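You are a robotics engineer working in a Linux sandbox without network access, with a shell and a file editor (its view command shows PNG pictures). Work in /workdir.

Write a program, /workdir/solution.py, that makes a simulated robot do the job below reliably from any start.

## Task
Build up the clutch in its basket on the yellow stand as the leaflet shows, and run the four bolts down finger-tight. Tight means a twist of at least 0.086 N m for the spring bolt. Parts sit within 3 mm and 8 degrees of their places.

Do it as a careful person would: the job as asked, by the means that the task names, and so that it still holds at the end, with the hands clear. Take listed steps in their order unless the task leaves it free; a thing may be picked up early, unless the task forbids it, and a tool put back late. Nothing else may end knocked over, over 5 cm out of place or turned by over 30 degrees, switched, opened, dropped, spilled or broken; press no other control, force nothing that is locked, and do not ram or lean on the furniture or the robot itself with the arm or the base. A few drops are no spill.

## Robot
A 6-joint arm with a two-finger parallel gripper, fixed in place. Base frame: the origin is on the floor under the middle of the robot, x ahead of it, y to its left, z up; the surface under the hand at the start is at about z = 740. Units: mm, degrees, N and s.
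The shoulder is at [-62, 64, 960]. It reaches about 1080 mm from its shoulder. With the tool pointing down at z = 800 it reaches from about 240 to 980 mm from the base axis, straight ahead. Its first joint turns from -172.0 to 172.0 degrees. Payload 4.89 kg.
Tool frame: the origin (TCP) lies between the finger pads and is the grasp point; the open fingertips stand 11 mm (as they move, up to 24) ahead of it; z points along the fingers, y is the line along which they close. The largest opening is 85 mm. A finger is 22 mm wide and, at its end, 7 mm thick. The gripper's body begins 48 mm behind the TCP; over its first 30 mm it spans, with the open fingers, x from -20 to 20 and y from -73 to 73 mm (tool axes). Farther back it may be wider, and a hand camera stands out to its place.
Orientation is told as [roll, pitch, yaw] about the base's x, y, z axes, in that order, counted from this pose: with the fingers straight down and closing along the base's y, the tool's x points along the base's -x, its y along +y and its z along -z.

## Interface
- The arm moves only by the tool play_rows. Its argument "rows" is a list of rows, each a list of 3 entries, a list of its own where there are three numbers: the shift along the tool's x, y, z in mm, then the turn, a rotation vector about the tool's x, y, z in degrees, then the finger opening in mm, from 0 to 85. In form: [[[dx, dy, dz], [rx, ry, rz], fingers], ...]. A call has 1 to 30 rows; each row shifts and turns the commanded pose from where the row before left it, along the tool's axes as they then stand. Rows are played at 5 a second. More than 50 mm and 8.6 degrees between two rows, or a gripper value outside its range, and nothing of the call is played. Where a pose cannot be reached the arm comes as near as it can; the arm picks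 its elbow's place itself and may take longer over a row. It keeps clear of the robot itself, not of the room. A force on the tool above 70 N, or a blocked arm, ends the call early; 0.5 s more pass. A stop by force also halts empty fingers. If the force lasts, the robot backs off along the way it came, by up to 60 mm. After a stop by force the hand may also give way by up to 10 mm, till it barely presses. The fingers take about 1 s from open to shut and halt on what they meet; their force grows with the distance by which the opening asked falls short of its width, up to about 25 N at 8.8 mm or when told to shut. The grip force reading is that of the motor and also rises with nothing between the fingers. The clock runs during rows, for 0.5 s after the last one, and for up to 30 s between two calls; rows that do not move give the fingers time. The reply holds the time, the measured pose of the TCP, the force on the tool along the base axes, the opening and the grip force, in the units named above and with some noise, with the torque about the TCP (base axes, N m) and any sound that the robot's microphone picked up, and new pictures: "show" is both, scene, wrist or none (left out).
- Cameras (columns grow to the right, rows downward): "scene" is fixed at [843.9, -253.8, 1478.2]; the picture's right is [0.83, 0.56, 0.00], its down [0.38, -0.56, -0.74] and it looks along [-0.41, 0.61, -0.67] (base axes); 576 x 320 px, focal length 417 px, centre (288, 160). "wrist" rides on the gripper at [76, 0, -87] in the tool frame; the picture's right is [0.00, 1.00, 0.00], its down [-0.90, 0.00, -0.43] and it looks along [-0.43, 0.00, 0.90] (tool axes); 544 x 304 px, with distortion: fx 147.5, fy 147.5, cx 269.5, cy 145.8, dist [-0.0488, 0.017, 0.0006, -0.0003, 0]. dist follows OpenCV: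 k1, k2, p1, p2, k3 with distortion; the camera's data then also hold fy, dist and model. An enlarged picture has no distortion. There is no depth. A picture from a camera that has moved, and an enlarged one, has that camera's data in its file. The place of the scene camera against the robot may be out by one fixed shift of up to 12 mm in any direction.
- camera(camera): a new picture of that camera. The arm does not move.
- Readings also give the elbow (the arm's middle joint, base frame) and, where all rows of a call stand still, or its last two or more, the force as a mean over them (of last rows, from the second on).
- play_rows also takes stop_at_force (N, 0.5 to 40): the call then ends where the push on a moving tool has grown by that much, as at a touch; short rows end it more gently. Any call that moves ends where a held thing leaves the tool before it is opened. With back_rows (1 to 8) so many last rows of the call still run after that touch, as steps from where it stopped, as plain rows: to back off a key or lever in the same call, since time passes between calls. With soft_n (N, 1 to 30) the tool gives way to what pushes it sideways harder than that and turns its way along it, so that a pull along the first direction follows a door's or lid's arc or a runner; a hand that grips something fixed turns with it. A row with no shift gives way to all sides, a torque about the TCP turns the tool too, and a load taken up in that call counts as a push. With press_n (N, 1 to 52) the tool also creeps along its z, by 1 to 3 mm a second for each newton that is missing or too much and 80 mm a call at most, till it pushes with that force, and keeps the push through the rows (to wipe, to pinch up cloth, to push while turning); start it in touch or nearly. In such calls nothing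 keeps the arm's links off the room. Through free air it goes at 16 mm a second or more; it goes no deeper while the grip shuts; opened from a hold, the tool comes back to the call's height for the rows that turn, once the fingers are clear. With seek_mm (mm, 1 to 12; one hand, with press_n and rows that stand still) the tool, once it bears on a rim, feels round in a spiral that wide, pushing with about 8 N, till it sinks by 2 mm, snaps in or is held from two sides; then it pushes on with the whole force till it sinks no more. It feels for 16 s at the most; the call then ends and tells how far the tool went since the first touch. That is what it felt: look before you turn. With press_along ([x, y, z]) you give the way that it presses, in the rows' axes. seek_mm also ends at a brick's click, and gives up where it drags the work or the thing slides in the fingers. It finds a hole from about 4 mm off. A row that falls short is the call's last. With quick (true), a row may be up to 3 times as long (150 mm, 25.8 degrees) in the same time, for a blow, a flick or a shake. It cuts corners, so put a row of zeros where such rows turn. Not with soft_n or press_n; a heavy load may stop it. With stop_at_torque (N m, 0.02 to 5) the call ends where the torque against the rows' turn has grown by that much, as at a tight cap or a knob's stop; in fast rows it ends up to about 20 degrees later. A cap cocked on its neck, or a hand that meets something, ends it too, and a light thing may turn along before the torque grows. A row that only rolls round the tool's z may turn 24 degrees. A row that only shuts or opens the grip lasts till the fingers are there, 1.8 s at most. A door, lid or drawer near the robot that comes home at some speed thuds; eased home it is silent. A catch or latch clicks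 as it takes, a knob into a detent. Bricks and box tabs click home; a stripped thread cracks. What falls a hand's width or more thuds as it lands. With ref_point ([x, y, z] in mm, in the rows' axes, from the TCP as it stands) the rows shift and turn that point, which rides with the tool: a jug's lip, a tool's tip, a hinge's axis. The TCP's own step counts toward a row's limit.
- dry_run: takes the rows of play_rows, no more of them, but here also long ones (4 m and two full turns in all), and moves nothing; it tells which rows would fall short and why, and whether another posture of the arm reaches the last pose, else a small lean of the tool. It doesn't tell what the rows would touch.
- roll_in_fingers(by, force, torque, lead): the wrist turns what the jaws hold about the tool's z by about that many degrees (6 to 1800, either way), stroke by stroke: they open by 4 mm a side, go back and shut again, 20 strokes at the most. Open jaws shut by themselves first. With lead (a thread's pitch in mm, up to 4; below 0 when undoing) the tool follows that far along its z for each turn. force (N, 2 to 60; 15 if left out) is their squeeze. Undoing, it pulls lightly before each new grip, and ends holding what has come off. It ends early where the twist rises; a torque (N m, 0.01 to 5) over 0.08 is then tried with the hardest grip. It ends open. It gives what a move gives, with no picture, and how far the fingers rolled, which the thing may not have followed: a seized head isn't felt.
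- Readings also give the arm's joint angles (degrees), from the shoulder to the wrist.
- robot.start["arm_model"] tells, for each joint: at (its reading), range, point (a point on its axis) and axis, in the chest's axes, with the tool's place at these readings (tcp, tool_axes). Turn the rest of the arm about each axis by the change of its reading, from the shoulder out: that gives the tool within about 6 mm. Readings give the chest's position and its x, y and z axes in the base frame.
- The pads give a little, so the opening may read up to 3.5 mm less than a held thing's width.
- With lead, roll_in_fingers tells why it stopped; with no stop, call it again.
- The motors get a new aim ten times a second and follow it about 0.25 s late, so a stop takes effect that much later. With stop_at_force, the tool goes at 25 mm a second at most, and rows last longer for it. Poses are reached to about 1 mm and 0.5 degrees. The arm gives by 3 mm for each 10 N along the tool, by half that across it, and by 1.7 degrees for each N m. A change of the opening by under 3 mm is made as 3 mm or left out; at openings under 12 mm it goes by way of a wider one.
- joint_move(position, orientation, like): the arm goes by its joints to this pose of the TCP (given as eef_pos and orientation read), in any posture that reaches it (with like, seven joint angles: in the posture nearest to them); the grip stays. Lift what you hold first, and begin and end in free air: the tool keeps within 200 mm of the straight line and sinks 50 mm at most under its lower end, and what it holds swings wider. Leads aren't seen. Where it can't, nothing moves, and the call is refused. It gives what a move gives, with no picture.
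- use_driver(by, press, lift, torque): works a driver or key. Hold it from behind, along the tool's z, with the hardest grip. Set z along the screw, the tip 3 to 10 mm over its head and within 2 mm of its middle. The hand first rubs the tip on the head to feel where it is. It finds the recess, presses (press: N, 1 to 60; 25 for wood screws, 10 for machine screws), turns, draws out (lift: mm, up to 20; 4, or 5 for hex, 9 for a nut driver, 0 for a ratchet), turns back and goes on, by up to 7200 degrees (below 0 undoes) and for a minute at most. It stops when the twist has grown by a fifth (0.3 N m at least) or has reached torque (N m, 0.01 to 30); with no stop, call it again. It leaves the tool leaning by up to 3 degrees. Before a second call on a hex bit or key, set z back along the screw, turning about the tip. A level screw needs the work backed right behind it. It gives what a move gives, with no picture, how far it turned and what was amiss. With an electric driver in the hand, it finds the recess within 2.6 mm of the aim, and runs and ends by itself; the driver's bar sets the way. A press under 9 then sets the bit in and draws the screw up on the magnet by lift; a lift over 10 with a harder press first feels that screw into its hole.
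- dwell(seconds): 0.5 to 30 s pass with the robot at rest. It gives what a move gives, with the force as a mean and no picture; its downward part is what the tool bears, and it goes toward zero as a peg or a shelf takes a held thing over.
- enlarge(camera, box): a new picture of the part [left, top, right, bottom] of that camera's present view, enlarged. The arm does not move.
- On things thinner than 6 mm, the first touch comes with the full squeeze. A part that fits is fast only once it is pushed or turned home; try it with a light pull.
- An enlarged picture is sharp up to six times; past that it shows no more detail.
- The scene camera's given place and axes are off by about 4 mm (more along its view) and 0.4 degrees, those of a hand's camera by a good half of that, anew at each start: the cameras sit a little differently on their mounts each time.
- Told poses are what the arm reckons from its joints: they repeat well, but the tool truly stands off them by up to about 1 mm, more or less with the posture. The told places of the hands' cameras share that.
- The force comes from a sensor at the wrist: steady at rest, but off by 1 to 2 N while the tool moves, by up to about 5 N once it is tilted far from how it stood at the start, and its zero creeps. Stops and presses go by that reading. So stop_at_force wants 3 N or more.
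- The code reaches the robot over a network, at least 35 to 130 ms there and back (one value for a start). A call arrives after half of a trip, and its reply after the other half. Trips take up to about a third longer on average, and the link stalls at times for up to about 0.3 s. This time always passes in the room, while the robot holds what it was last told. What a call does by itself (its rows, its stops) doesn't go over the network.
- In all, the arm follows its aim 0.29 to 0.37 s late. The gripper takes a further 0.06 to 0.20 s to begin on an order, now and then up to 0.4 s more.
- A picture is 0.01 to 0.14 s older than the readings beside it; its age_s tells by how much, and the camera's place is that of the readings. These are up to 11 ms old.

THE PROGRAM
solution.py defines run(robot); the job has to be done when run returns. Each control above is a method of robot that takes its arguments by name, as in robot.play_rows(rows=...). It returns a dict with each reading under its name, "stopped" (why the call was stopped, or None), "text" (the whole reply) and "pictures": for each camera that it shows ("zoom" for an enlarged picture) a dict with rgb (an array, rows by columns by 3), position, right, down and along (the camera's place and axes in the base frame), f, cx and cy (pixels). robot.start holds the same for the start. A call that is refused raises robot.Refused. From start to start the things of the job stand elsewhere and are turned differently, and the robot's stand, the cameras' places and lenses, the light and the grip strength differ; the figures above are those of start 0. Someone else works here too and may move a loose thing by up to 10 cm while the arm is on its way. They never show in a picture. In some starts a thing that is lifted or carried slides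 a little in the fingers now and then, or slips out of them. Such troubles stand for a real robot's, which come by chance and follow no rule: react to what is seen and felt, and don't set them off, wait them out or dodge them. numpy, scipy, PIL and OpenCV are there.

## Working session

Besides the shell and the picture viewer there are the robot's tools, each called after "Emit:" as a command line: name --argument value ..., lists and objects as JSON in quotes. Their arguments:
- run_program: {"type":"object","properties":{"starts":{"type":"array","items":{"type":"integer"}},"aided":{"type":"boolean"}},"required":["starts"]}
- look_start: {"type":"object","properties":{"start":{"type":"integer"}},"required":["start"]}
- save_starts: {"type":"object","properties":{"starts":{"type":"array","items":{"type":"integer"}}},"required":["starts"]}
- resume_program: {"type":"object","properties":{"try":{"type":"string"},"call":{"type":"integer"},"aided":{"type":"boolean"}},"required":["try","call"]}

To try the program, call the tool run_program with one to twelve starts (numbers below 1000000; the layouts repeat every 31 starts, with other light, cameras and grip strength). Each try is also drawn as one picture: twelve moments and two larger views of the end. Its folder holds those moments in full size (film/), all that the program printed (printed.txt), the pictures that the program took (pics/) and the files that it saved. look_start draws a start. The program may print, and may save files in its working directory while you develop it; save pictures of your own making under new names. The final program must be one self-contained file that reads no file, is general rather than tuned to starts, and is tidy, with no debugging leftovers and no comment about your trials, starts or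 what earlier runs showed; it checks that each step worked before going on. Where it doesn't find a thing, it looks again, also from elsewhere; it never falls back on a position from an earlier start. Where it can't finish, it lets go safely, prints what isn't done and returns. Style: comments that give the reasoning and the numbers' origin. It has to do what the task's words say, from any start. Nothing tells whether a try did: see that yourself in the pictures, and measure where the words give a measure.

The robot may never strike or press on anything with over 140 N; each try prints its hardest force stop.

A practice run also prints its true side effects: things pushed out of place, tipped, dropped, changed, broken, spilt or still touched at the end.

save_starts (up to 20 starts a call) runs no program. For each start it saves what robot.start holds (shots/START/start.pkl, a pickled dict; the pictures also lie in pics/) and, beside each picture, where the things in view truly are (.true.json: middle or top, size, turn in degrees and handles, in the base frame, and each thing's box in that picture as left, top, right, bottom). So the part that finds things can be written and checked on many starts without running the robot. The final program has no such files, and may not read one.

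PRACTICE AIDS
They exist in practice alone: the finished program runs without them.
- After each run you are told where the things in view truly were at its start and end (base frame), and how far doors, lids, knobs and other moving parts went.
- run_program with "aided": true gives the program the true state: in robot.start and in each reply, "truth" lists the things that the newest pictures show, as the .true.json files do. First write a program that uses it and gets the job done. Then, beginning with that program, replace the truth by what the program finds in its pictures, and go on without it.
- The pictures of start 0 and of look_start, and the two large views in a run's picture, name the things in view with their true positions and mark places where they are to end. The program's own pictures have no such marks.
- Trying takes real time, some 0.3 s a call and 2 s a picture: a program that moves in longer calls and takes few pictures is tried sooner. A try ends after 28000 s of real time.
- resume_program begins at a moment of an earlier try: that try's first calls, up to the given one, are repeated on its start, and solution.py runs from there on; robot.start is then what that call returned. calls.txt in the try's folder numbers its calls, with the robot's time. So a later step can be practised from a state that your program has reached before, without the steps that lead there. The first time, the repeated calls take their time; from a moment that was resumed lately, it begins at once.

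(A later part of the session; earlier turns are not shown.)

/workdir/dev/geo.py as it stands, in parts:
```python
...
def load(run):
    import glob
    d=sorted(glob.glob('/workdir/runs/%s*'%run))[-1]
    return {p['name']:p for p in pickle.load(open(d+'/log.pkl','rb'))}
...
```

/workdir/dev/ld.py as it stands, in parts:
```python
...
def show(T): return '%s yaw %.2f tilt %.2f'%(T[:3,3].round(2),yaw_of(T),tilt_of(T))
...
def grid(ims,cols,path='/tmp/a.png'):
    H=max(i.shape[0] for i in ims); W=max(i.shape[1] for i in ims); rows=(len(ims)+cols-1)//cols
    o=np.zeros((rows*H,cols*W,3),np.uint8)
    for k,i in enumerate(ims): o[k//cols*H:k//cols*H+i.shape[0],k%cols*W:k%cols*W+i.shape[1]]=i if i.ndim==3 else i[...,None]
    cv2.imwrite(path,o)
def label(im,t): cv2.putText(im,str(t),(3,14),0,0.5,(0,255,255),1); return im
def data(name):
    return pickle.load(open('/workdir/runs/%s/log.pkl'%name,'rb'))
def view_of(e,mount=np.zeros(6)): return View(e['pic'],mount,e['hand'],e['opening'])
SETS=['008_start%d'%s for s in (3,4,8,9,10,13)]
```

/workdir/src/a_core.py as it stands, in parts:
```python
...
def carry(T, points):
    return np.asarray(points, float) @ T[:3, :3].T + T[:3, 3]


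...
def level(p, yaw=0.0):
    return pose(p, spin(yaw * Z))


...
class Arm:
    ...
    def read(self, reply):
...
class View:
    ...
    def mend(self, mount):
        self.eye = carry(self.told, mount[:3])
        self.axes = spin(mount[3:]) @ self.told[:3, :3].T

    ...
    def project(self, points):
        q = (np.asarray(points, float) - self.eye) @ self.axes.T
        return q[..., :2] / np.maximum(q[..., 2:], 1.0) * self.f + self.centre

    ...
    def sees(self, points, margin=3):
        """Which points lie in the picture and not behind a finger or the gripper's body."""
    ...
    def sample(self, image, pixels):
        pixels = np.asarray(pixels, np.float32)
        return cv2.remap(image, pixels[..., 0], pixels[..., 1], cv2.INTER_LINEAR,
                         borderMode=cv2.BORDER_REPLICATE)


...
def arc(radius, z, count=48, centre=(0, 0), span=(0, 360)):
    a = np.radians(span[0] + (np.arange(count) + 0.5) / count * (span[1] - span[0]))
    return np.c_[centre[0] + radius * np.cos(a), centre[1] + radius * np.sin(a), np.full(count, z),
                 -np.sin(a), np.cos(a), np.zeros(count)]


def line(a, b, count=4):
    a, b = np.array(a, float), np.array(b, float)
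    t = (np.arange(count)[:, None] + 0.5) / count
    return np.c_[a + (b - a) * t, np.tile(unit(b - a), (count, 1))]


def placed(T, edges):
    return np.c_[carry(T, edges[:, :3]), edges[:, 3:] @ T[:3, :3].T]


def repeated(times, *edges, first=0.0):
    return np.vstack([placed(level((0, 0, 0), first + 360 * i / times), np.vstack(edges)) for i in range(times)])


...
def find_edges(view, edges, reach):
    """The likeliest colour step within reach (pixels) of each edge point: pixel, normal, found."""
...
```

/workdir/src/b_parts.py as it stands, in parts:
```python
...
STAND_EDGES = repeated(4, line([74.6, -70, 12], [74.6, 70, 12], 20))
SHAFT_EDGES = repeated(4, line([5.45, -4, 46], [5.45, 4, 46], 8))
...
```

View /workdir/start0/pics/000_scene.png

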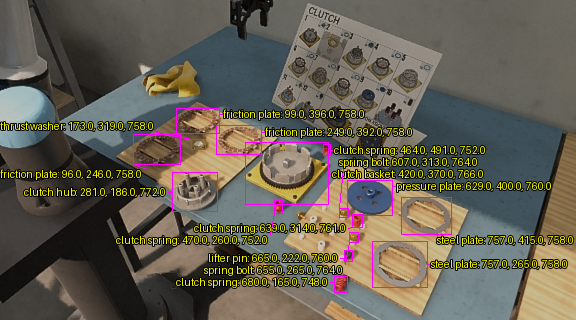

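```bash
cd /workdir && cat > /tmp/m.py <<'E'
exec(open('/workdir/dev/ld.py').read())
ims=[]
for s in range(20):
    st=pickle.load(open('/workdir/shots/%d/start.pkl'%s,'rb'))
    ims.append(label(st['pictures']['scene']['rgb'][:,:,::-1].copy(),s))
grid(ims[:12],3,'/tmp/a.png'); grid(ims[12:],3,'/tmp/b.png')
print(st.keys()); print(st['pictures']['scene'].keys())
E
python3 /tmp/m.py; ls shots/0 shots/0/pics; head -c 2500 shots/0/pics/*scene*.true.json
```

```text
dict_keys(['stopped', 'text', 'time', 'eef_pos', 'orientation', 'wrist_force', 'wrist_torque', 'gripper_width', 'grasp_force', 'joint angles', 'elbow', 'chest position', 'chest axes', 'pictures', 'arm_model'])
dict_keys(['position', 'right', 'down', 'along', 'f', 'cx', 'cy', 'age_s', 'rgb'])
shots/0:
pics
start.pkl

shots/0/pics:
000_scene.json
000_scene.png
000_scene.true.json
000_wrist.json
000_wrist.png
000_wrist.true.json
{"time_s": 0.0, "things": [{"name": "clutch basket", "centre": [420.0, 370.0, 766.0], "size": [150.0, 150.0, 52.0], "yaw": 0.0, "tilt": 0, "foot_top_z": [740.0, 792.0], "box": [245, 142, 328, 204]}, {"name": "thrust washer", "centre": [173.0, 319.0, 758.0], "size": [38.0, 38.0, 2.0], "yaw": -1.0, "tilt": 0, "foot_top_z": [757.0, 759.0], "box": [191, 139, 205, 149]}, {"name": "clutch hub", "centre": [281.0, 186.0, 772.0], "size": [104.0, 104.0, 47.0], "yaw": -67.0, "tilt": 0, "foot_top_z": [749.0, 796.0], "box": [172, 172, 217, 211]}, {"name": "friction plate", "centre": [96.0, 246.0, 758.0], "size": [119.0, 119.0, 3.0], "yaw": -1.0, "tilt": 0, "foot_top_z": [757.0, 760.0], "box": [133, 134, 180, 164]}, {"name": "steel plate", "centre": [757.0, 265.0, 758.0], "size": [103.0, 103.0, 2.0], "yaw": 0.0, "tilt": 0, "foot_top_z": [757.0, 759.0], "box": [372, 241, 427, 287]}, {"name": "friction plate",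 "centre": [99.0, 396.0, 758.0], "size": [119.0, 119.0, 3.0], "yaw": -1.0, "tilt": 0, "foot_top_z": [757.0, 760.0], "box": [176, 108, 219, 133]}, {"name": "steel plate", "centre": [757.0, 415.0, 758.0], "size": [103.0, 103.0, 2.0], "yaw": 0.0, "tilt": 0, "foot_top_z": [757.0, 759.0], "box": [401, 197, 451, 234]}, {"name": "friction plate", "centre": [249.0, 392.0, 758.0], "size": [119.0, 119.0, 3.0], "yaw": -1.0, "tilt": 0, "foot_top_z": [757.0, 760.0], "box": [216, 125, 261, 154]}, {"name": "pressure plate", "centre": [629.0, 400.0, 760.0], "size": [104.0, 104.0, 22.0], "yaw": -83.0, "tilt": 0, "foot_top_z": [749.0, 771.0], "box": [347, 180, 392, 215]}, {"name": "lifter pin", "centre": [665.0, 222.0, 760.0], "size": [16.0, 16.0, 22.0], "yaw": 164.0, "tilt": 0, "foot_top_z": [749.0, 771.0], "box": [344, 250, 352, 261]}, {"name": "clutch spring", "centre": [639.0, 314.0, 761.0], "size": [17.0, 17.0, 24.0], "yaw": 112.0, "tilt": 0, "foot_top_z": [749.0, 773.0], "box": [352, 214, 362, 227]}, {"name": "clutch spring", "centre": [470.0, 260.0, 752.0], "size": [17.0, 17.0, 24.0], "yaw": 59.0, "tilt": 0, "foot_top_z": [740.0, 764.0], "box": [274, 200, 282, 213]}, {"name": "clutch spring", "centre": [464.0, 491.0, 752.0], "size": [17.0, 17.0, 24.0], "yaw": 99.0, "tilt": 0, "foot_top_z": [740.0, 764.0], "box": [323, 144, 330, 155]}, {"name": "clutch spring", "centre": [680.0, 165.0, 748.0], "size": [17.0, 17.0, 24.0], "yaw": -172.0, "tilt": 90, "foot_top_z": [740.0, 757.0], "box": [334, 276, 347, 292]}, {"name": "spring bolt", "centre": [655.0, 265.0, 764.0], "size": [19.0, 1
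```

View /tmp/a.png

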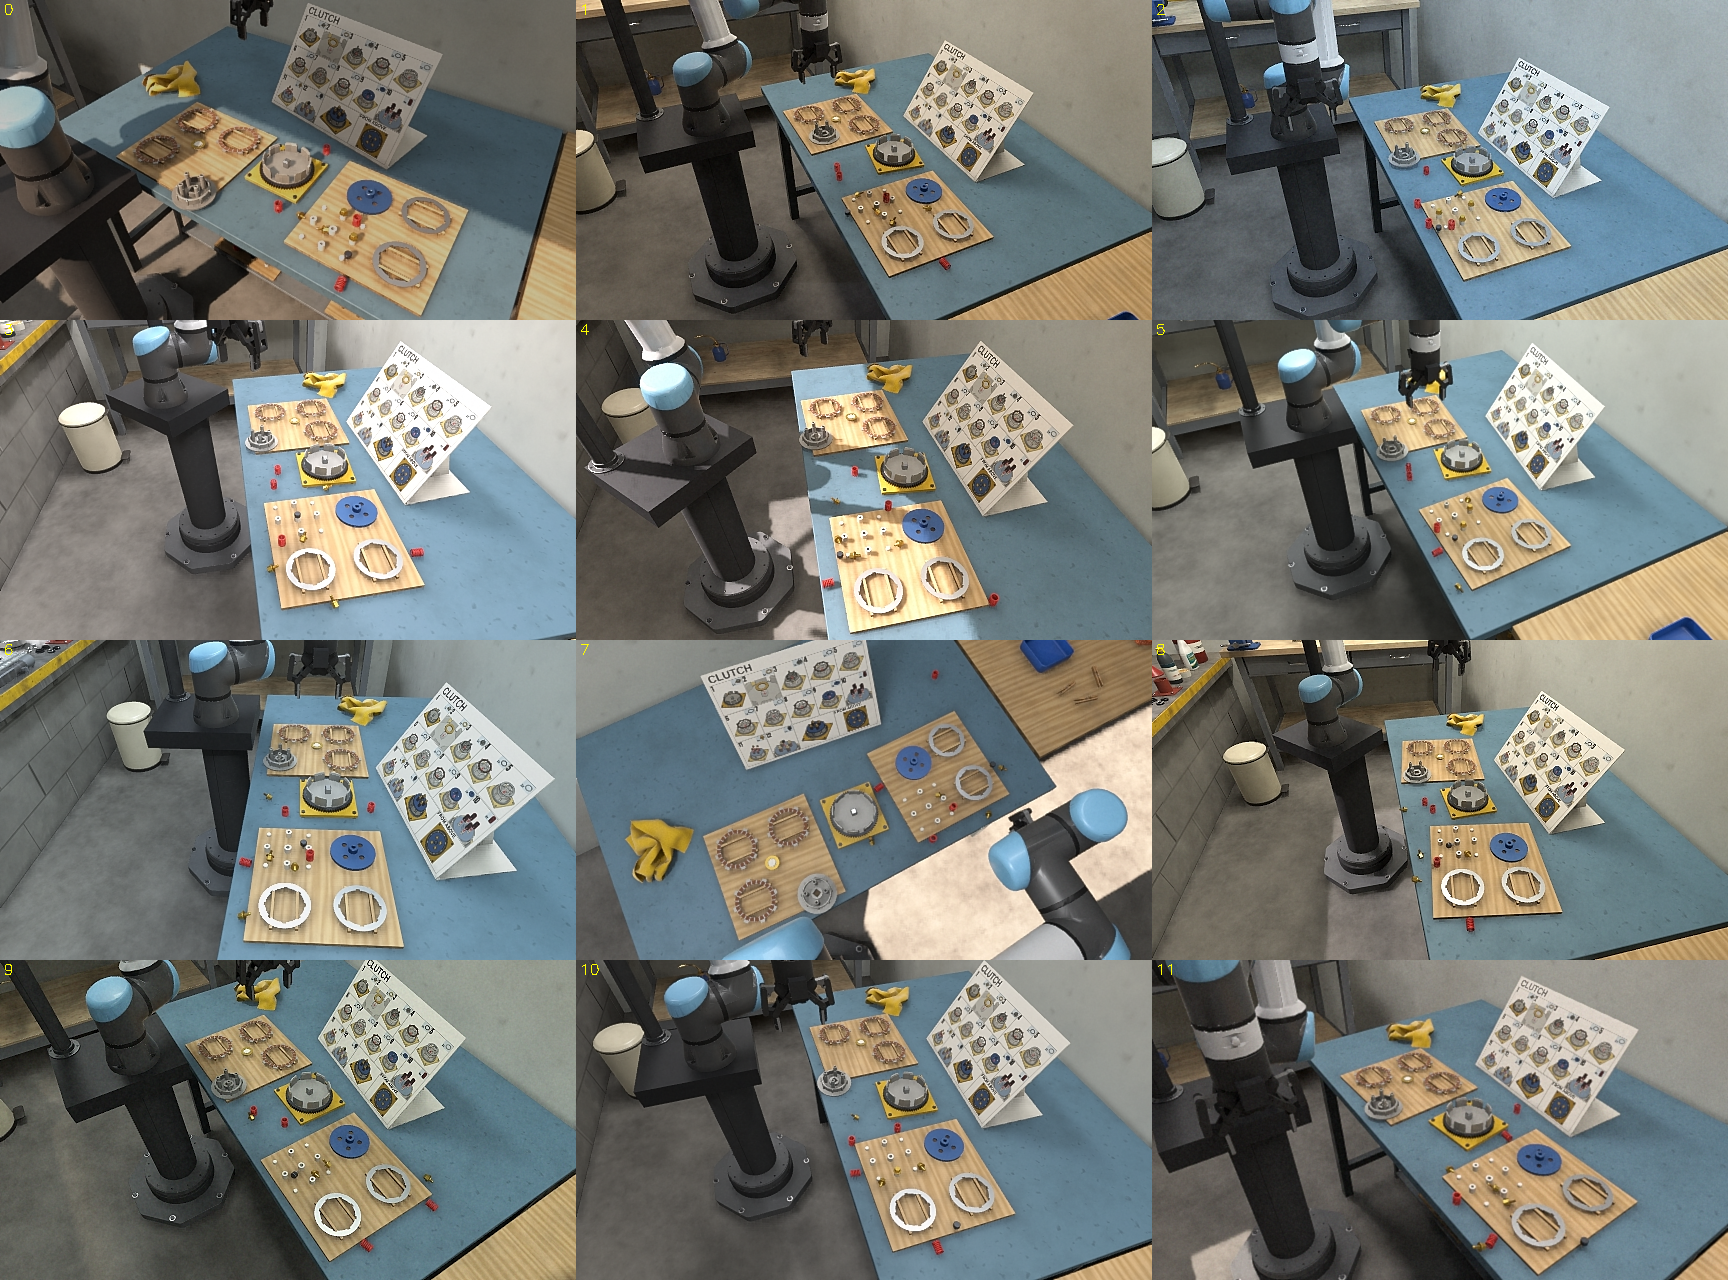

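View /tmp/b.png

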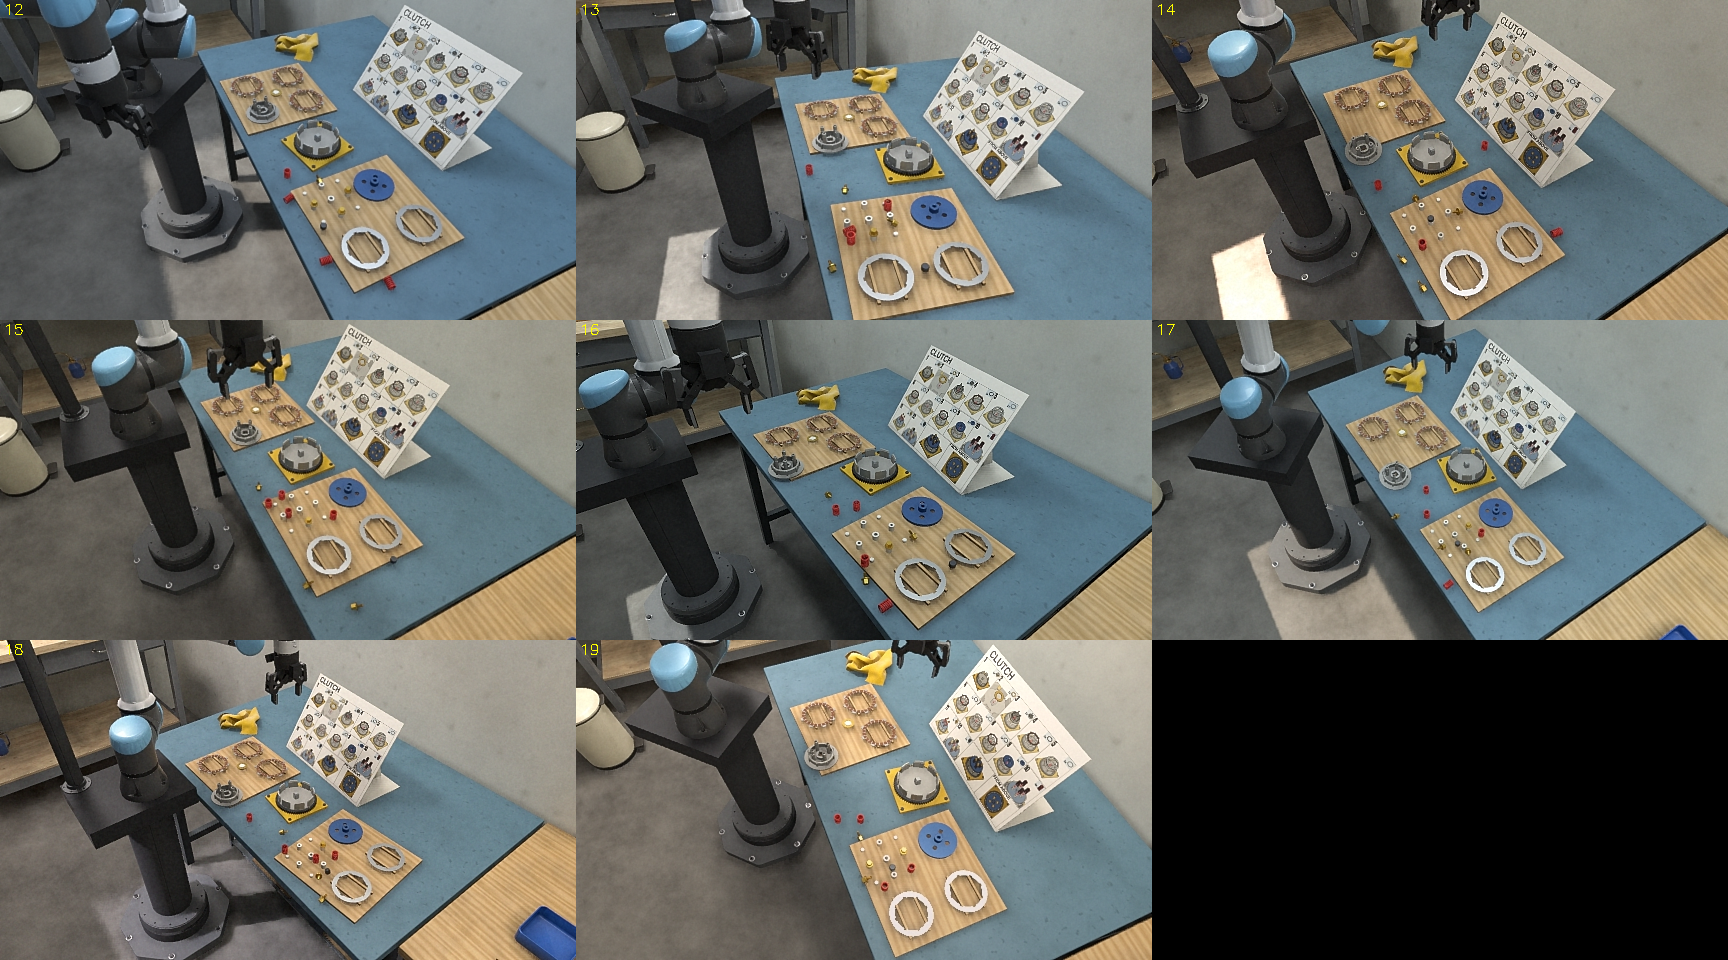

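```bash
cd /workdir && cat > /tmp/m.py <<'E'
exec(open('/workdir/dev/ld.py').read())
ims=[]
for s in SETS:
    d=data(s)
    for e in d['log']:
        if e['name'][:3] in('bol','pin','spr') and e['name'].endswith('_0'):
            im=e['pic']['rgb'][:,:,::-1]; h,w=im.shape[:2]
            v=view_of(e); u=v.project(np.array(e['t']['centre'])); 
            im=cv2.getRectSubPix(np.ascontiguousarray(im),(200,200),tuple(u))
            ims.append(label(im,'%s %s t%d'%(s[9:],e['name'][:3],e['t']['tilt'])))
print(h,w,len(ims),v.f)
grid(ims,9,'/tmp/c.png')
E
python3 /tmp/m.py
```

```text
307 544 42 769.4
```

View /tmp/c.png

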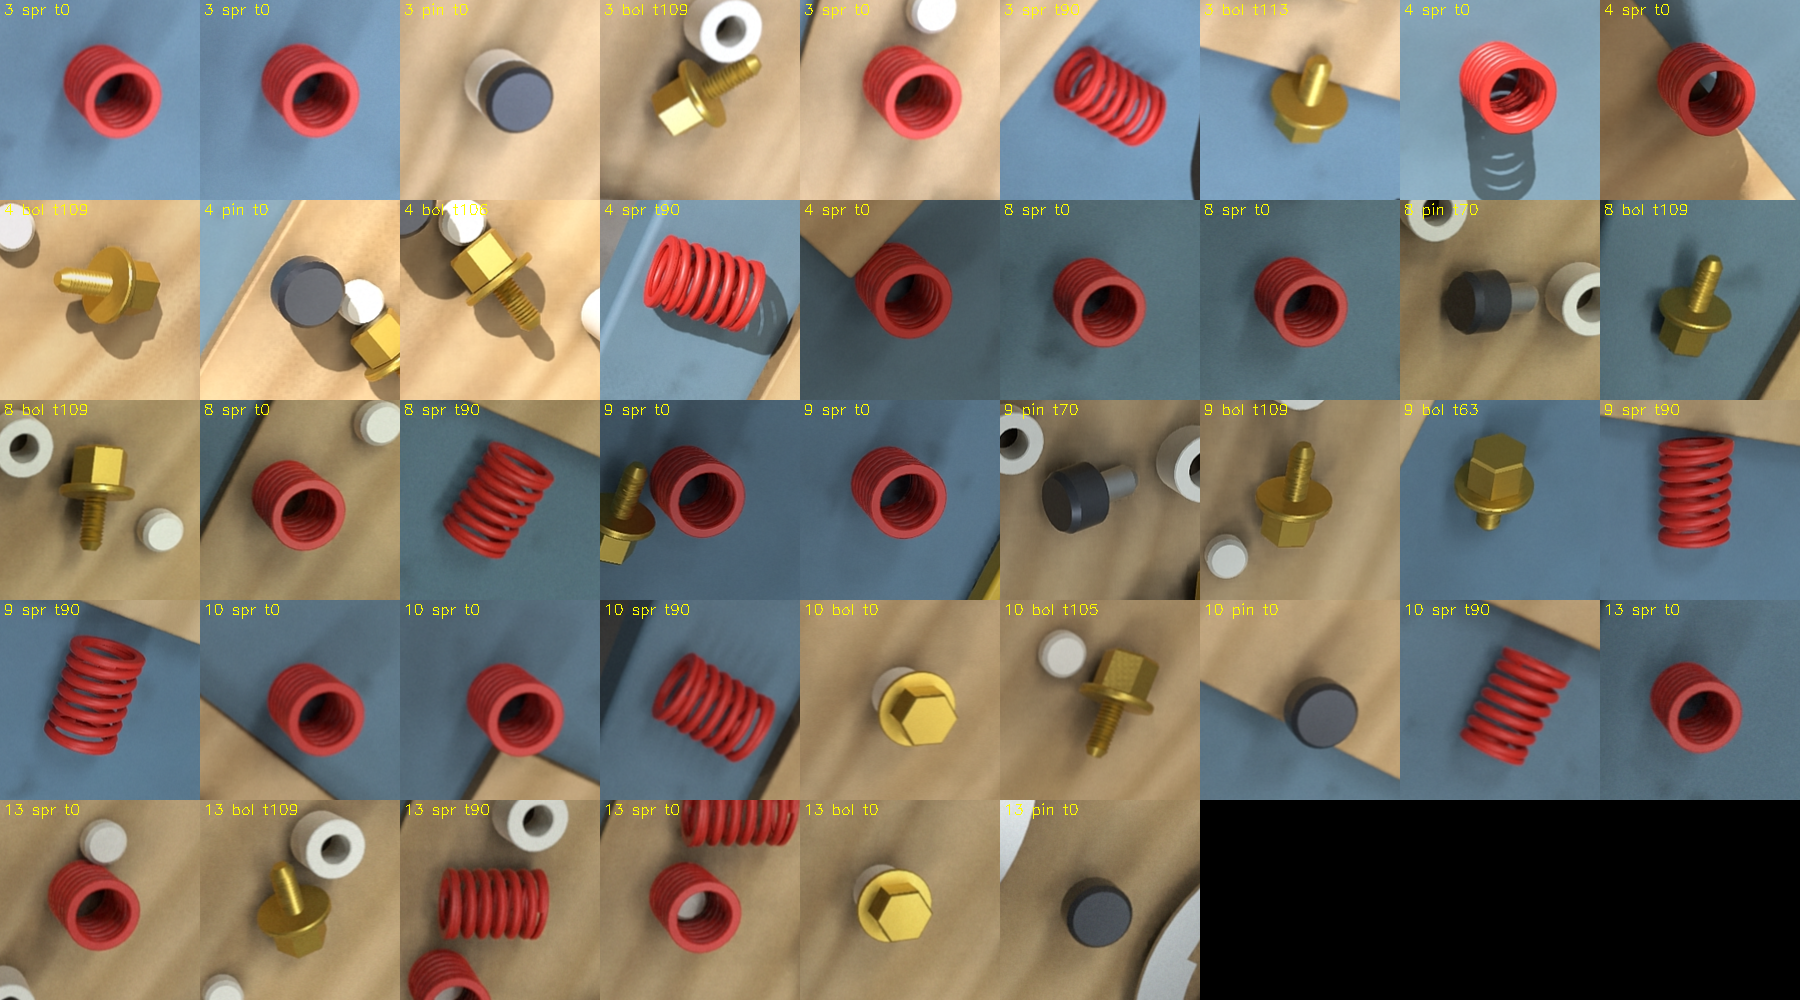

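```bash
cd /workdir && cat > /tmp/m.py <<'E'
exec(open('/workdir/dev/ld.py').read())
ims=[]
for s in SETS[:4]:
    d=data(s)
    for e in d['log']:
        if e['name'][:3] in('sur'):
            ims.append(label(e['pic']['rgb'][:,:,::-1].copy(),s[9:]+e['name']))
ims=[ims[4*j+i] for i in range(4) for j in range(3)]
grid(ims,3,'/tmp/c.png')
E
python3 /tmp/m.py
```

```text
(no output)
```

View /tmp/c.png

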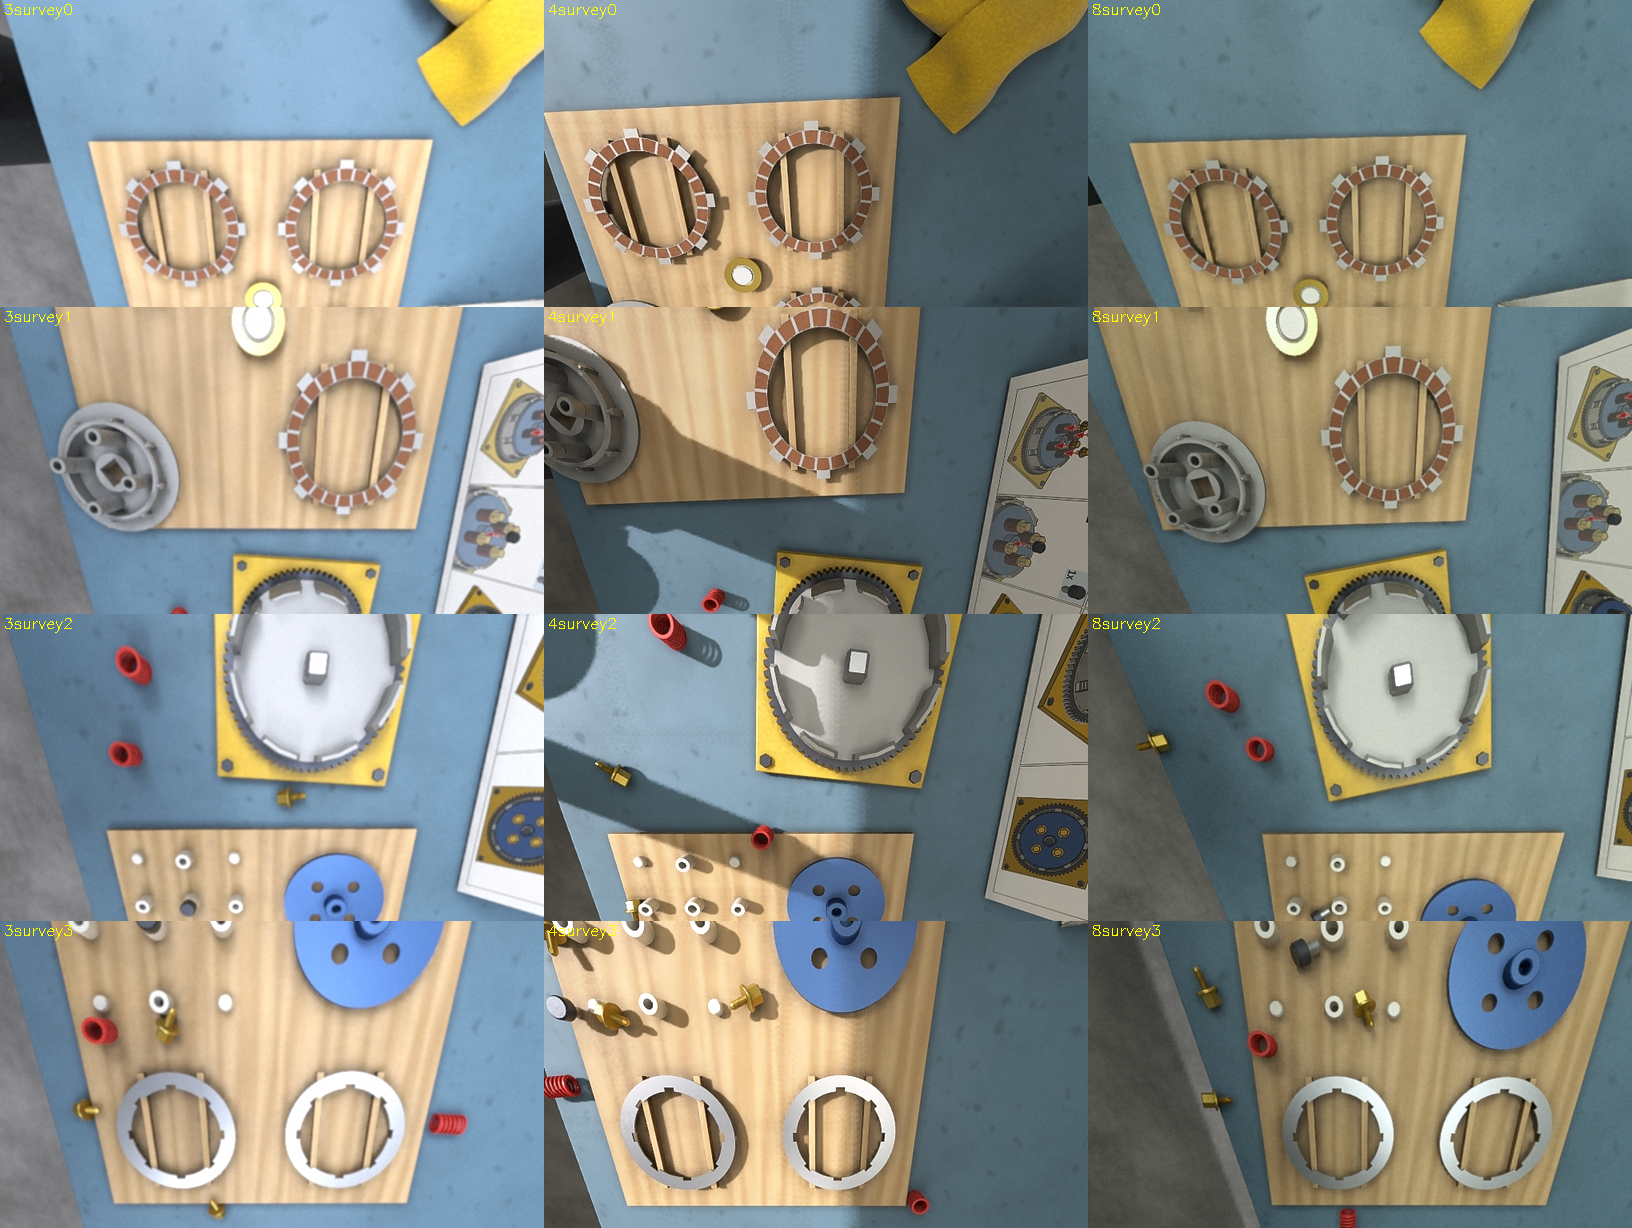

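```bash
cd /workdir && cat > /tmp/m.py <<'E'
exec(open('/workdir/dev/ld.py').read())
def col(v,pts):
    pts=np.array(pts,float); s=v.sees(pts,6)
    if not s.any(): return None
    return v.sample(v.smooth,v.project(pts[s])[None])[0]
for s in SETS:
    d=data(s); out={}
    K=d['known']; b=[t for t in K if t['name']=='clutch basket'][0]; yaw=[t for t in K if t['name']=='steel plate'][0]['yaw']
    B=level([*b['centre'][:2],740],b['yaw']); F=level(B[:3,3],yaw)
    print(s,'basket',b['centre'],b['yaw'],'bench',yaw,[t['yaw'] for t in K if t['name'] in('steel plate','friction plate')])
    for e in d['log']:
        if e['name'][:3]!='sur': continue
        v=view_of(e)
        for t in K:
            c=np.array(t['centre']); n=t['name']; T=level([c[0],c[1],t['foot_top_z'][0]],t['yaw'])
            P={'friction plate':arc(47.5,3),'steel plate':arc(47,2),'pressure plate':arc(44,8),'clutch hub':arc(47,4),'thrust washer':arc(15,2),'clutch basket':repeated(4,line([71,-50,12],[71,-35,12]))}.get(n)
            if P is not None:
                o=col(v,carry(T,P[:,:3]))
                if o is not None: out.setdefault(n,[]).append(o)
        for n,P in (('wood',[[x,y,9] for x in (-270,-250,260,280) for y in (-120,-100,-80,60,80,100)]),('table',[[x,y,0] for x in (-60,-30,0,30,60) for y in (-110,-130,100)]),('floor',[[x,y,26] for x in (-25,25) for y in (-25,25)])):
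            o=col(v,carry(F,P))
            if o is not None: out.setdefault(n,[]).append(o)
    for n,o in sorted(out.items()):
        o=np.vstack(o); print('   %-15s'%n,np.median(o,0).round(),'G/R',np.percentile(o[:,1]/o[:,0],[10,50,90]),'B/G',np.percentile(o[:,2]/o[:,1],[10,50,90]))
E
python3 /tmp/m.py
```

```text
008_start3 basket [23.0, 633.0, 766.0] 42.0 bench 45.0 [45.0, 45.0, 45.0, 45.0, 45.0]
   clutch basket   [247. 214. 104.] G/R [0.86 0.88 0.91] B/G [0.47 0.48 0.68]
   clutch hub      [161. 165. 171.] G/R [1.01 1.02 1.03] B/G [1.03 1.04 1.05]
   floor           [230. 235. 246.] G/R [1.02 1.02 1.02] B/G [1.04 1.04 1.05]
   friction plate  [184. 141. 123.] G/R [0.69 0.82 0.93] B/G [0.77 0.89 1.  ]
   pressure plate  [117. 165. 249.] G/R [1.39 1.41 1.44] B/G [1.39 1.51 1.53]
   steel plate     [240. 246. 253.] G/R [1.   1.02 1.04] B/G [1.   1.02 1.08]
   table           [113. 146. 173.] G/R [1.27 1.29 1.3 ] B/G [1.18 1.19 1.21]
   thrust washer   [252. 251. 189.] G/R [0.9 1.  1. ] B/G [0.67 0.77 0.99]
   wood            [240. 210. 169.] G/R [0.85 0.87 0.89] B/G [0.78 0.81 0.83]
008_start4 basket [588.0, 292.0, 766.0] -51.0 bench -45.0 [-43.0, -45.0, -43.0, -45.0, -43.0]
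   clutch basket   [167. 136.  57.] G/R [0.81 0.84 0.94] B/G [0.39 0.41 0.7 ]
   clutch hub      [89. 87. 82.] G/R [0.85 0.97 0.99] B/G [0.75 0.93 0.95]
   floor           [152. 149. 139.] G/R [0.98 0.98 0.98] B/G [0.94 0.94 0.95]
   friction plate  [149. 105.  80.] G/R [0.66 0.76 0.89] B/G [0.7  0.8  0.91]
   pressure plate  [ 82. 110. 155.] G/R [1.34 1.36 1.38] B/G [1.4  1.41 1.43]
   steel plate     [195. 192. 190.] G/R [0.92 0.99 1.  ] B/G [0.9  0.99 1.01]
   table           [ 85. 105. 114.] G/R [1.1  1.22 1.25] B/G [1.07 1.09 1.11]
   thrust washer   [183. 153.  76.] G/R [0.82 0.83 0.94] B/G [0.44 0.53 0.87]
   wood            [167. 137. 112.] G/R [0.83 0.89 1.25] B/G [0.68 0.78 1.09]
008_start8 basket [46.0, 633.0, 766.0] 46.0 bench 35.0 [37.0, 35.0, 37.0, 35.0, 37.0]
   clutch basket   [209. 181.  84.] G/R [0.85 0.87 0.87] B/G [0.29 0.47 0.48]
   clutch hub      [119. 123. 115.] G/R [1.02 1.03 1.04] B/G [0.92 0.94 0.95]
   floor           [199. 205. 194.] G/R [1.03 1.03 1.03] B/G [0.94 0.94 0.95]
   friction plate  [127.  89.  62.] G/R [0.68 0.71 0.86] B/G [0.68 0.72 0.85]
   pressure plate  [ 80. 116. 165.] G/R [1.42 1.46 1.48] B/G [1.37 1.42 1.45]
   steel plate     [166. 174. 171.] G/R [1.04 1.05 1.06] B/G [0.97 0.98 1.  ]
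   table           [ 86. 111. 120.] G/R [1.28 1.3  1.32] B/G [1.07 1.08 1.09]
   thrust washer   [177. 155.  71.] G/R [0.87 0.89 1.04] B/G [0.44 0.51 0.89]
   wood            [156. 137. 106.] G/R [0.85 0.88 1.33] B/G [0.69 0.73 1.09]
008_start9 basket [425.0, 386.0, 766.0] 0.0 bench 1.0 [2.0, 1.0, 2.0, 1.0, 2.0]
   clutch basket   [189. 164.  74.] G/R [0.86 0.87 0.92] B/G [0.44 0.47 0.59]
   clutch hub      [113. 118. 117.] G/R [1.02 1.04 1.05] B/G [0.97 1.   1.01]
   floor           [175. 183. 185.] G/R [1.04 1.04 1.04] B/G [1.01 1.01 1.01]
   friction plate  [123.  89.  71.] G/R [0.69 0.77 0.94] B/G [0.74 0.81 0.96]
   pressure plate  [ 86. 125. 188.] G/R [1.45 1.46 1.47] B/G [1.49 1.5  1.52]
   steel plate     [170. 177. 182.] G/R [1.02 1.06 1.06] B/G [1.   1.04 1.06]
   table           [ 81. 107. 125.] G/R [1.31 1.33 1.34] B/G [1.16 1.17 1.17]
   thrust washer   [192. 173.  97.] G/R [0.88 0.91 1.  ] B/G [0.5  0.59 0.75]
   wood            [160. 142. 111.] G/R [0.87 0.88 1.34] B/G [0.74 0.76 1.17]
008_start10 basket [356.0, 536.0, 766.0] -5.0 bench 0.0 [0.0, 0.0, 0.0, 0.0, 0.0]
   clutch basket   [189. 160.  75.] G/R [0.83 0.84 0.85] B/G [0.42 0.45 0.51]
   clutch hub      [130. 130. 127.] G/R [0.99 1.   1.01] B/G [0.95 0.98 0.98]
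   floor           [169. 169. 165.] G/R [1.   1.   1.01] B/G [0.98 0.98 0.98]
   friction plate  [129.  90.  70.] G/R [0.66 0.75 0.91] B/G [0.71 0.8  0.95]
   pressure plate  [ 86. 120. 174.] G/R [1.38 1.39 1.41] B/G [1.42 1.45 1.47]
   steel plate     [196. 201. 207.] G/R [1.   1.02 1.02] B/G [1.   1.02 1.03]
   table           [ 89. 113. 127.] G/R [1.26 1.27 1.28] B/G [1.12 1.13 1.14]
   thrust washer   [197. 172.  90.] G/R [0.85 0.87 1.  ] B/G [0.48 0.55 0.71]
   wood            [169. 141. 109.] G/R [0.83 0.85 0.89] B/G [0.71 0.73 0.83]
008_start13 basket [-10.0, 678.0, 766.0] 40.0 bench 41.0 [45.0, 41.0, 45.0, 41.0, 45.0]
   clutch basket   [193. 164.  72.] G/R [0.84 0.85 0.85] B/G [0.42 0.44 0.45]
   clutch hub      [118. 119. 116.] G/R [0.99 1.02 1.03] B/G [0.94 0.97 0.98]
   floor           [166. 169. 165.] G/R [1.01 1.02 1.02] B/G [0.97 0.98 0.98]
   friction plate  [115.  82.  62.] G/R [0.67 0.71 0.88] B/G [0.71 0.76 0.9 ]
   pressure plate  [ 84. 118. 170.] G/R [1.4  1.41 1.43] B/G [1.41 1.44 1.46]
   steel plate     [169. 175. 177.] G/R [1.03 1.04 1.04] B/G [1.   1.01 1.02]
   table           [ 86. 112. 126.] G/R [1.29 1.3  1.31] B/G [1.11 1.12 1.13]
   thrust washer   [221. 217. 134.] G/R [0.86 0.95 1.  ] B/G [0.45 0.57 0.73]
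   wood            [139. 122. 115.] G/R [0.85 0.93 1.31] B/G [0.71 0.74 1.14]
```

```bash
cd /workdir && cat >> dev/ld.py <<'E'
def truth_pose(t):
    return level([t['centre'][0],t['centre'][1],t['foot_top_z'][0]],t['yaw'])
def offline_cal(d):
    b=[t for t in d['known'] if t['name']=='clutch basket'][0]
    views=[view_of(e) for e in d['log'] if e['name'][:3]=='cal']; E=np.vstack([STAND_EDGES,SHAFT_EDGES])
    x=np.r_[np.zeros(6),b['centre'][:2],740,b['yaw']]
    for reach in (14,8,5,3,2,2):
        M=[]
        for v in views:
            v.mend(x[:6]); W=placed(level(x[6:9],x[9]),E); s=v.sees(W[:,:3]); t,n,f=find_edges(v,W[s],reach); M.append((v,E[s][f,:3],t[f],n[f]))
        def res(x):
            o=[x[:3]/3,x[3:6]/.3]
            for v,P,t,n in M: v.mend(x[:6]); o.append(((v.project(carry(level(x[6:9],x[9]),P))-t)*n).sum(1))
            return np.concatenate(o)
        r=least_squares(res,x,loss='cauchy',f_scale=max(.4,reach/6)); x=r.x
    v=views[0]; v.mend(x[:6]); B=level(x[6:9],x[9])
    white=np.median(v.sample(v.smooth,v.project(carry(B,arc(30,26)[:,:3]))[None])[0],0)
    return x[:6],B,white
E
cat > /tmp/m.py <<'E'
exec(open('/workdir/dev/ld.py').read())
C={}; ims=[]
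for s in SETS:
    d=data(s); m,B,w=offline_cal(d); C[s]=(m,B,w); print(s,m,show(B),w)
    yaw=[t for t in d['known'] if t['name']=='steel plate'][0]['yaw']
    F=level(B[:3,3],yaw)
    gx,gy=np.meshgrid(np.arange(-480,500,1.),np.arange(300,-280,-1.)); P=carry(F,np.dstack([gx,gy,gx*0+9]))
    o=np.zeros(P.shape,np.float32); best=np.full(gx.shape,1e9)
    for e in d['log']:
        if e['name'][:3]!='sur': continue
        v=view_of(e,m); dist=np.linalg.norm(P-v.eye,axis=2); ok=v.sees(P,0)&(dist<best); o[ok]=v.sample(v.rgb,v.project(P))[ok]; best[ok]=dist[ok]
    ims.append(o[:,:,::-1].astype(np.uint8))
pickle.dump(C,open('/workdir/dev/cal.pkl','wb'))
grid(ims[:4],2,'/tmp/a.png')
E
python3 /tmp/m.py; ls runs/007_start1/film | head -20
```

```text
008_start3 [-0.   -0.12  2.94  0.47  0.12  0.07] [ 22.61 633.15 740.65] yaw 41.66 tilt 0.00 [191.24 194.98 202.91]
008_start4 [ 1.28  2.75  2.9  -0.03 -0.09  0.11] [587.55 293.34 740.4 ] yaw -50.64 tilt 0.00 [141.15 138.45 128.84]
008_start8 [-0.17 -1.03 -3.56  0.05 -0.28  0.21] [ 44.49 631.97 739.57] yaw 46.34 tilt 0.00 [148.75 153.51 144.4 ]
008_start9 [ 1.95  1.1   3.01  0.11 -0.2   0.08] [424.72 386.94 738.76] yaw -0.38 tilt 0.00 [148.58 154.71 156.05]
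008_start10 [-1.73 -2.25  1.83  0.08  0.23 -0.13] [355.8  536.09 739.64] yaw -4.48 tilt 0.00 [152.7  152.96 149.72]
008_start13 [ 2.36  1.04 -4.5   0.04  0.21  0.16] [ -9.99 679.22 740.01] yaw 40.34 tilt 0.00 [159.39 162.25 157.84]
00_0s.png
01_23s.png
02_42s.png
03_53s.png
04_70s.png
05_92s.png
06_111s.png
07_134s.png
08_160s.png
09_190s.png
10_227s.png
11_266s.png
```

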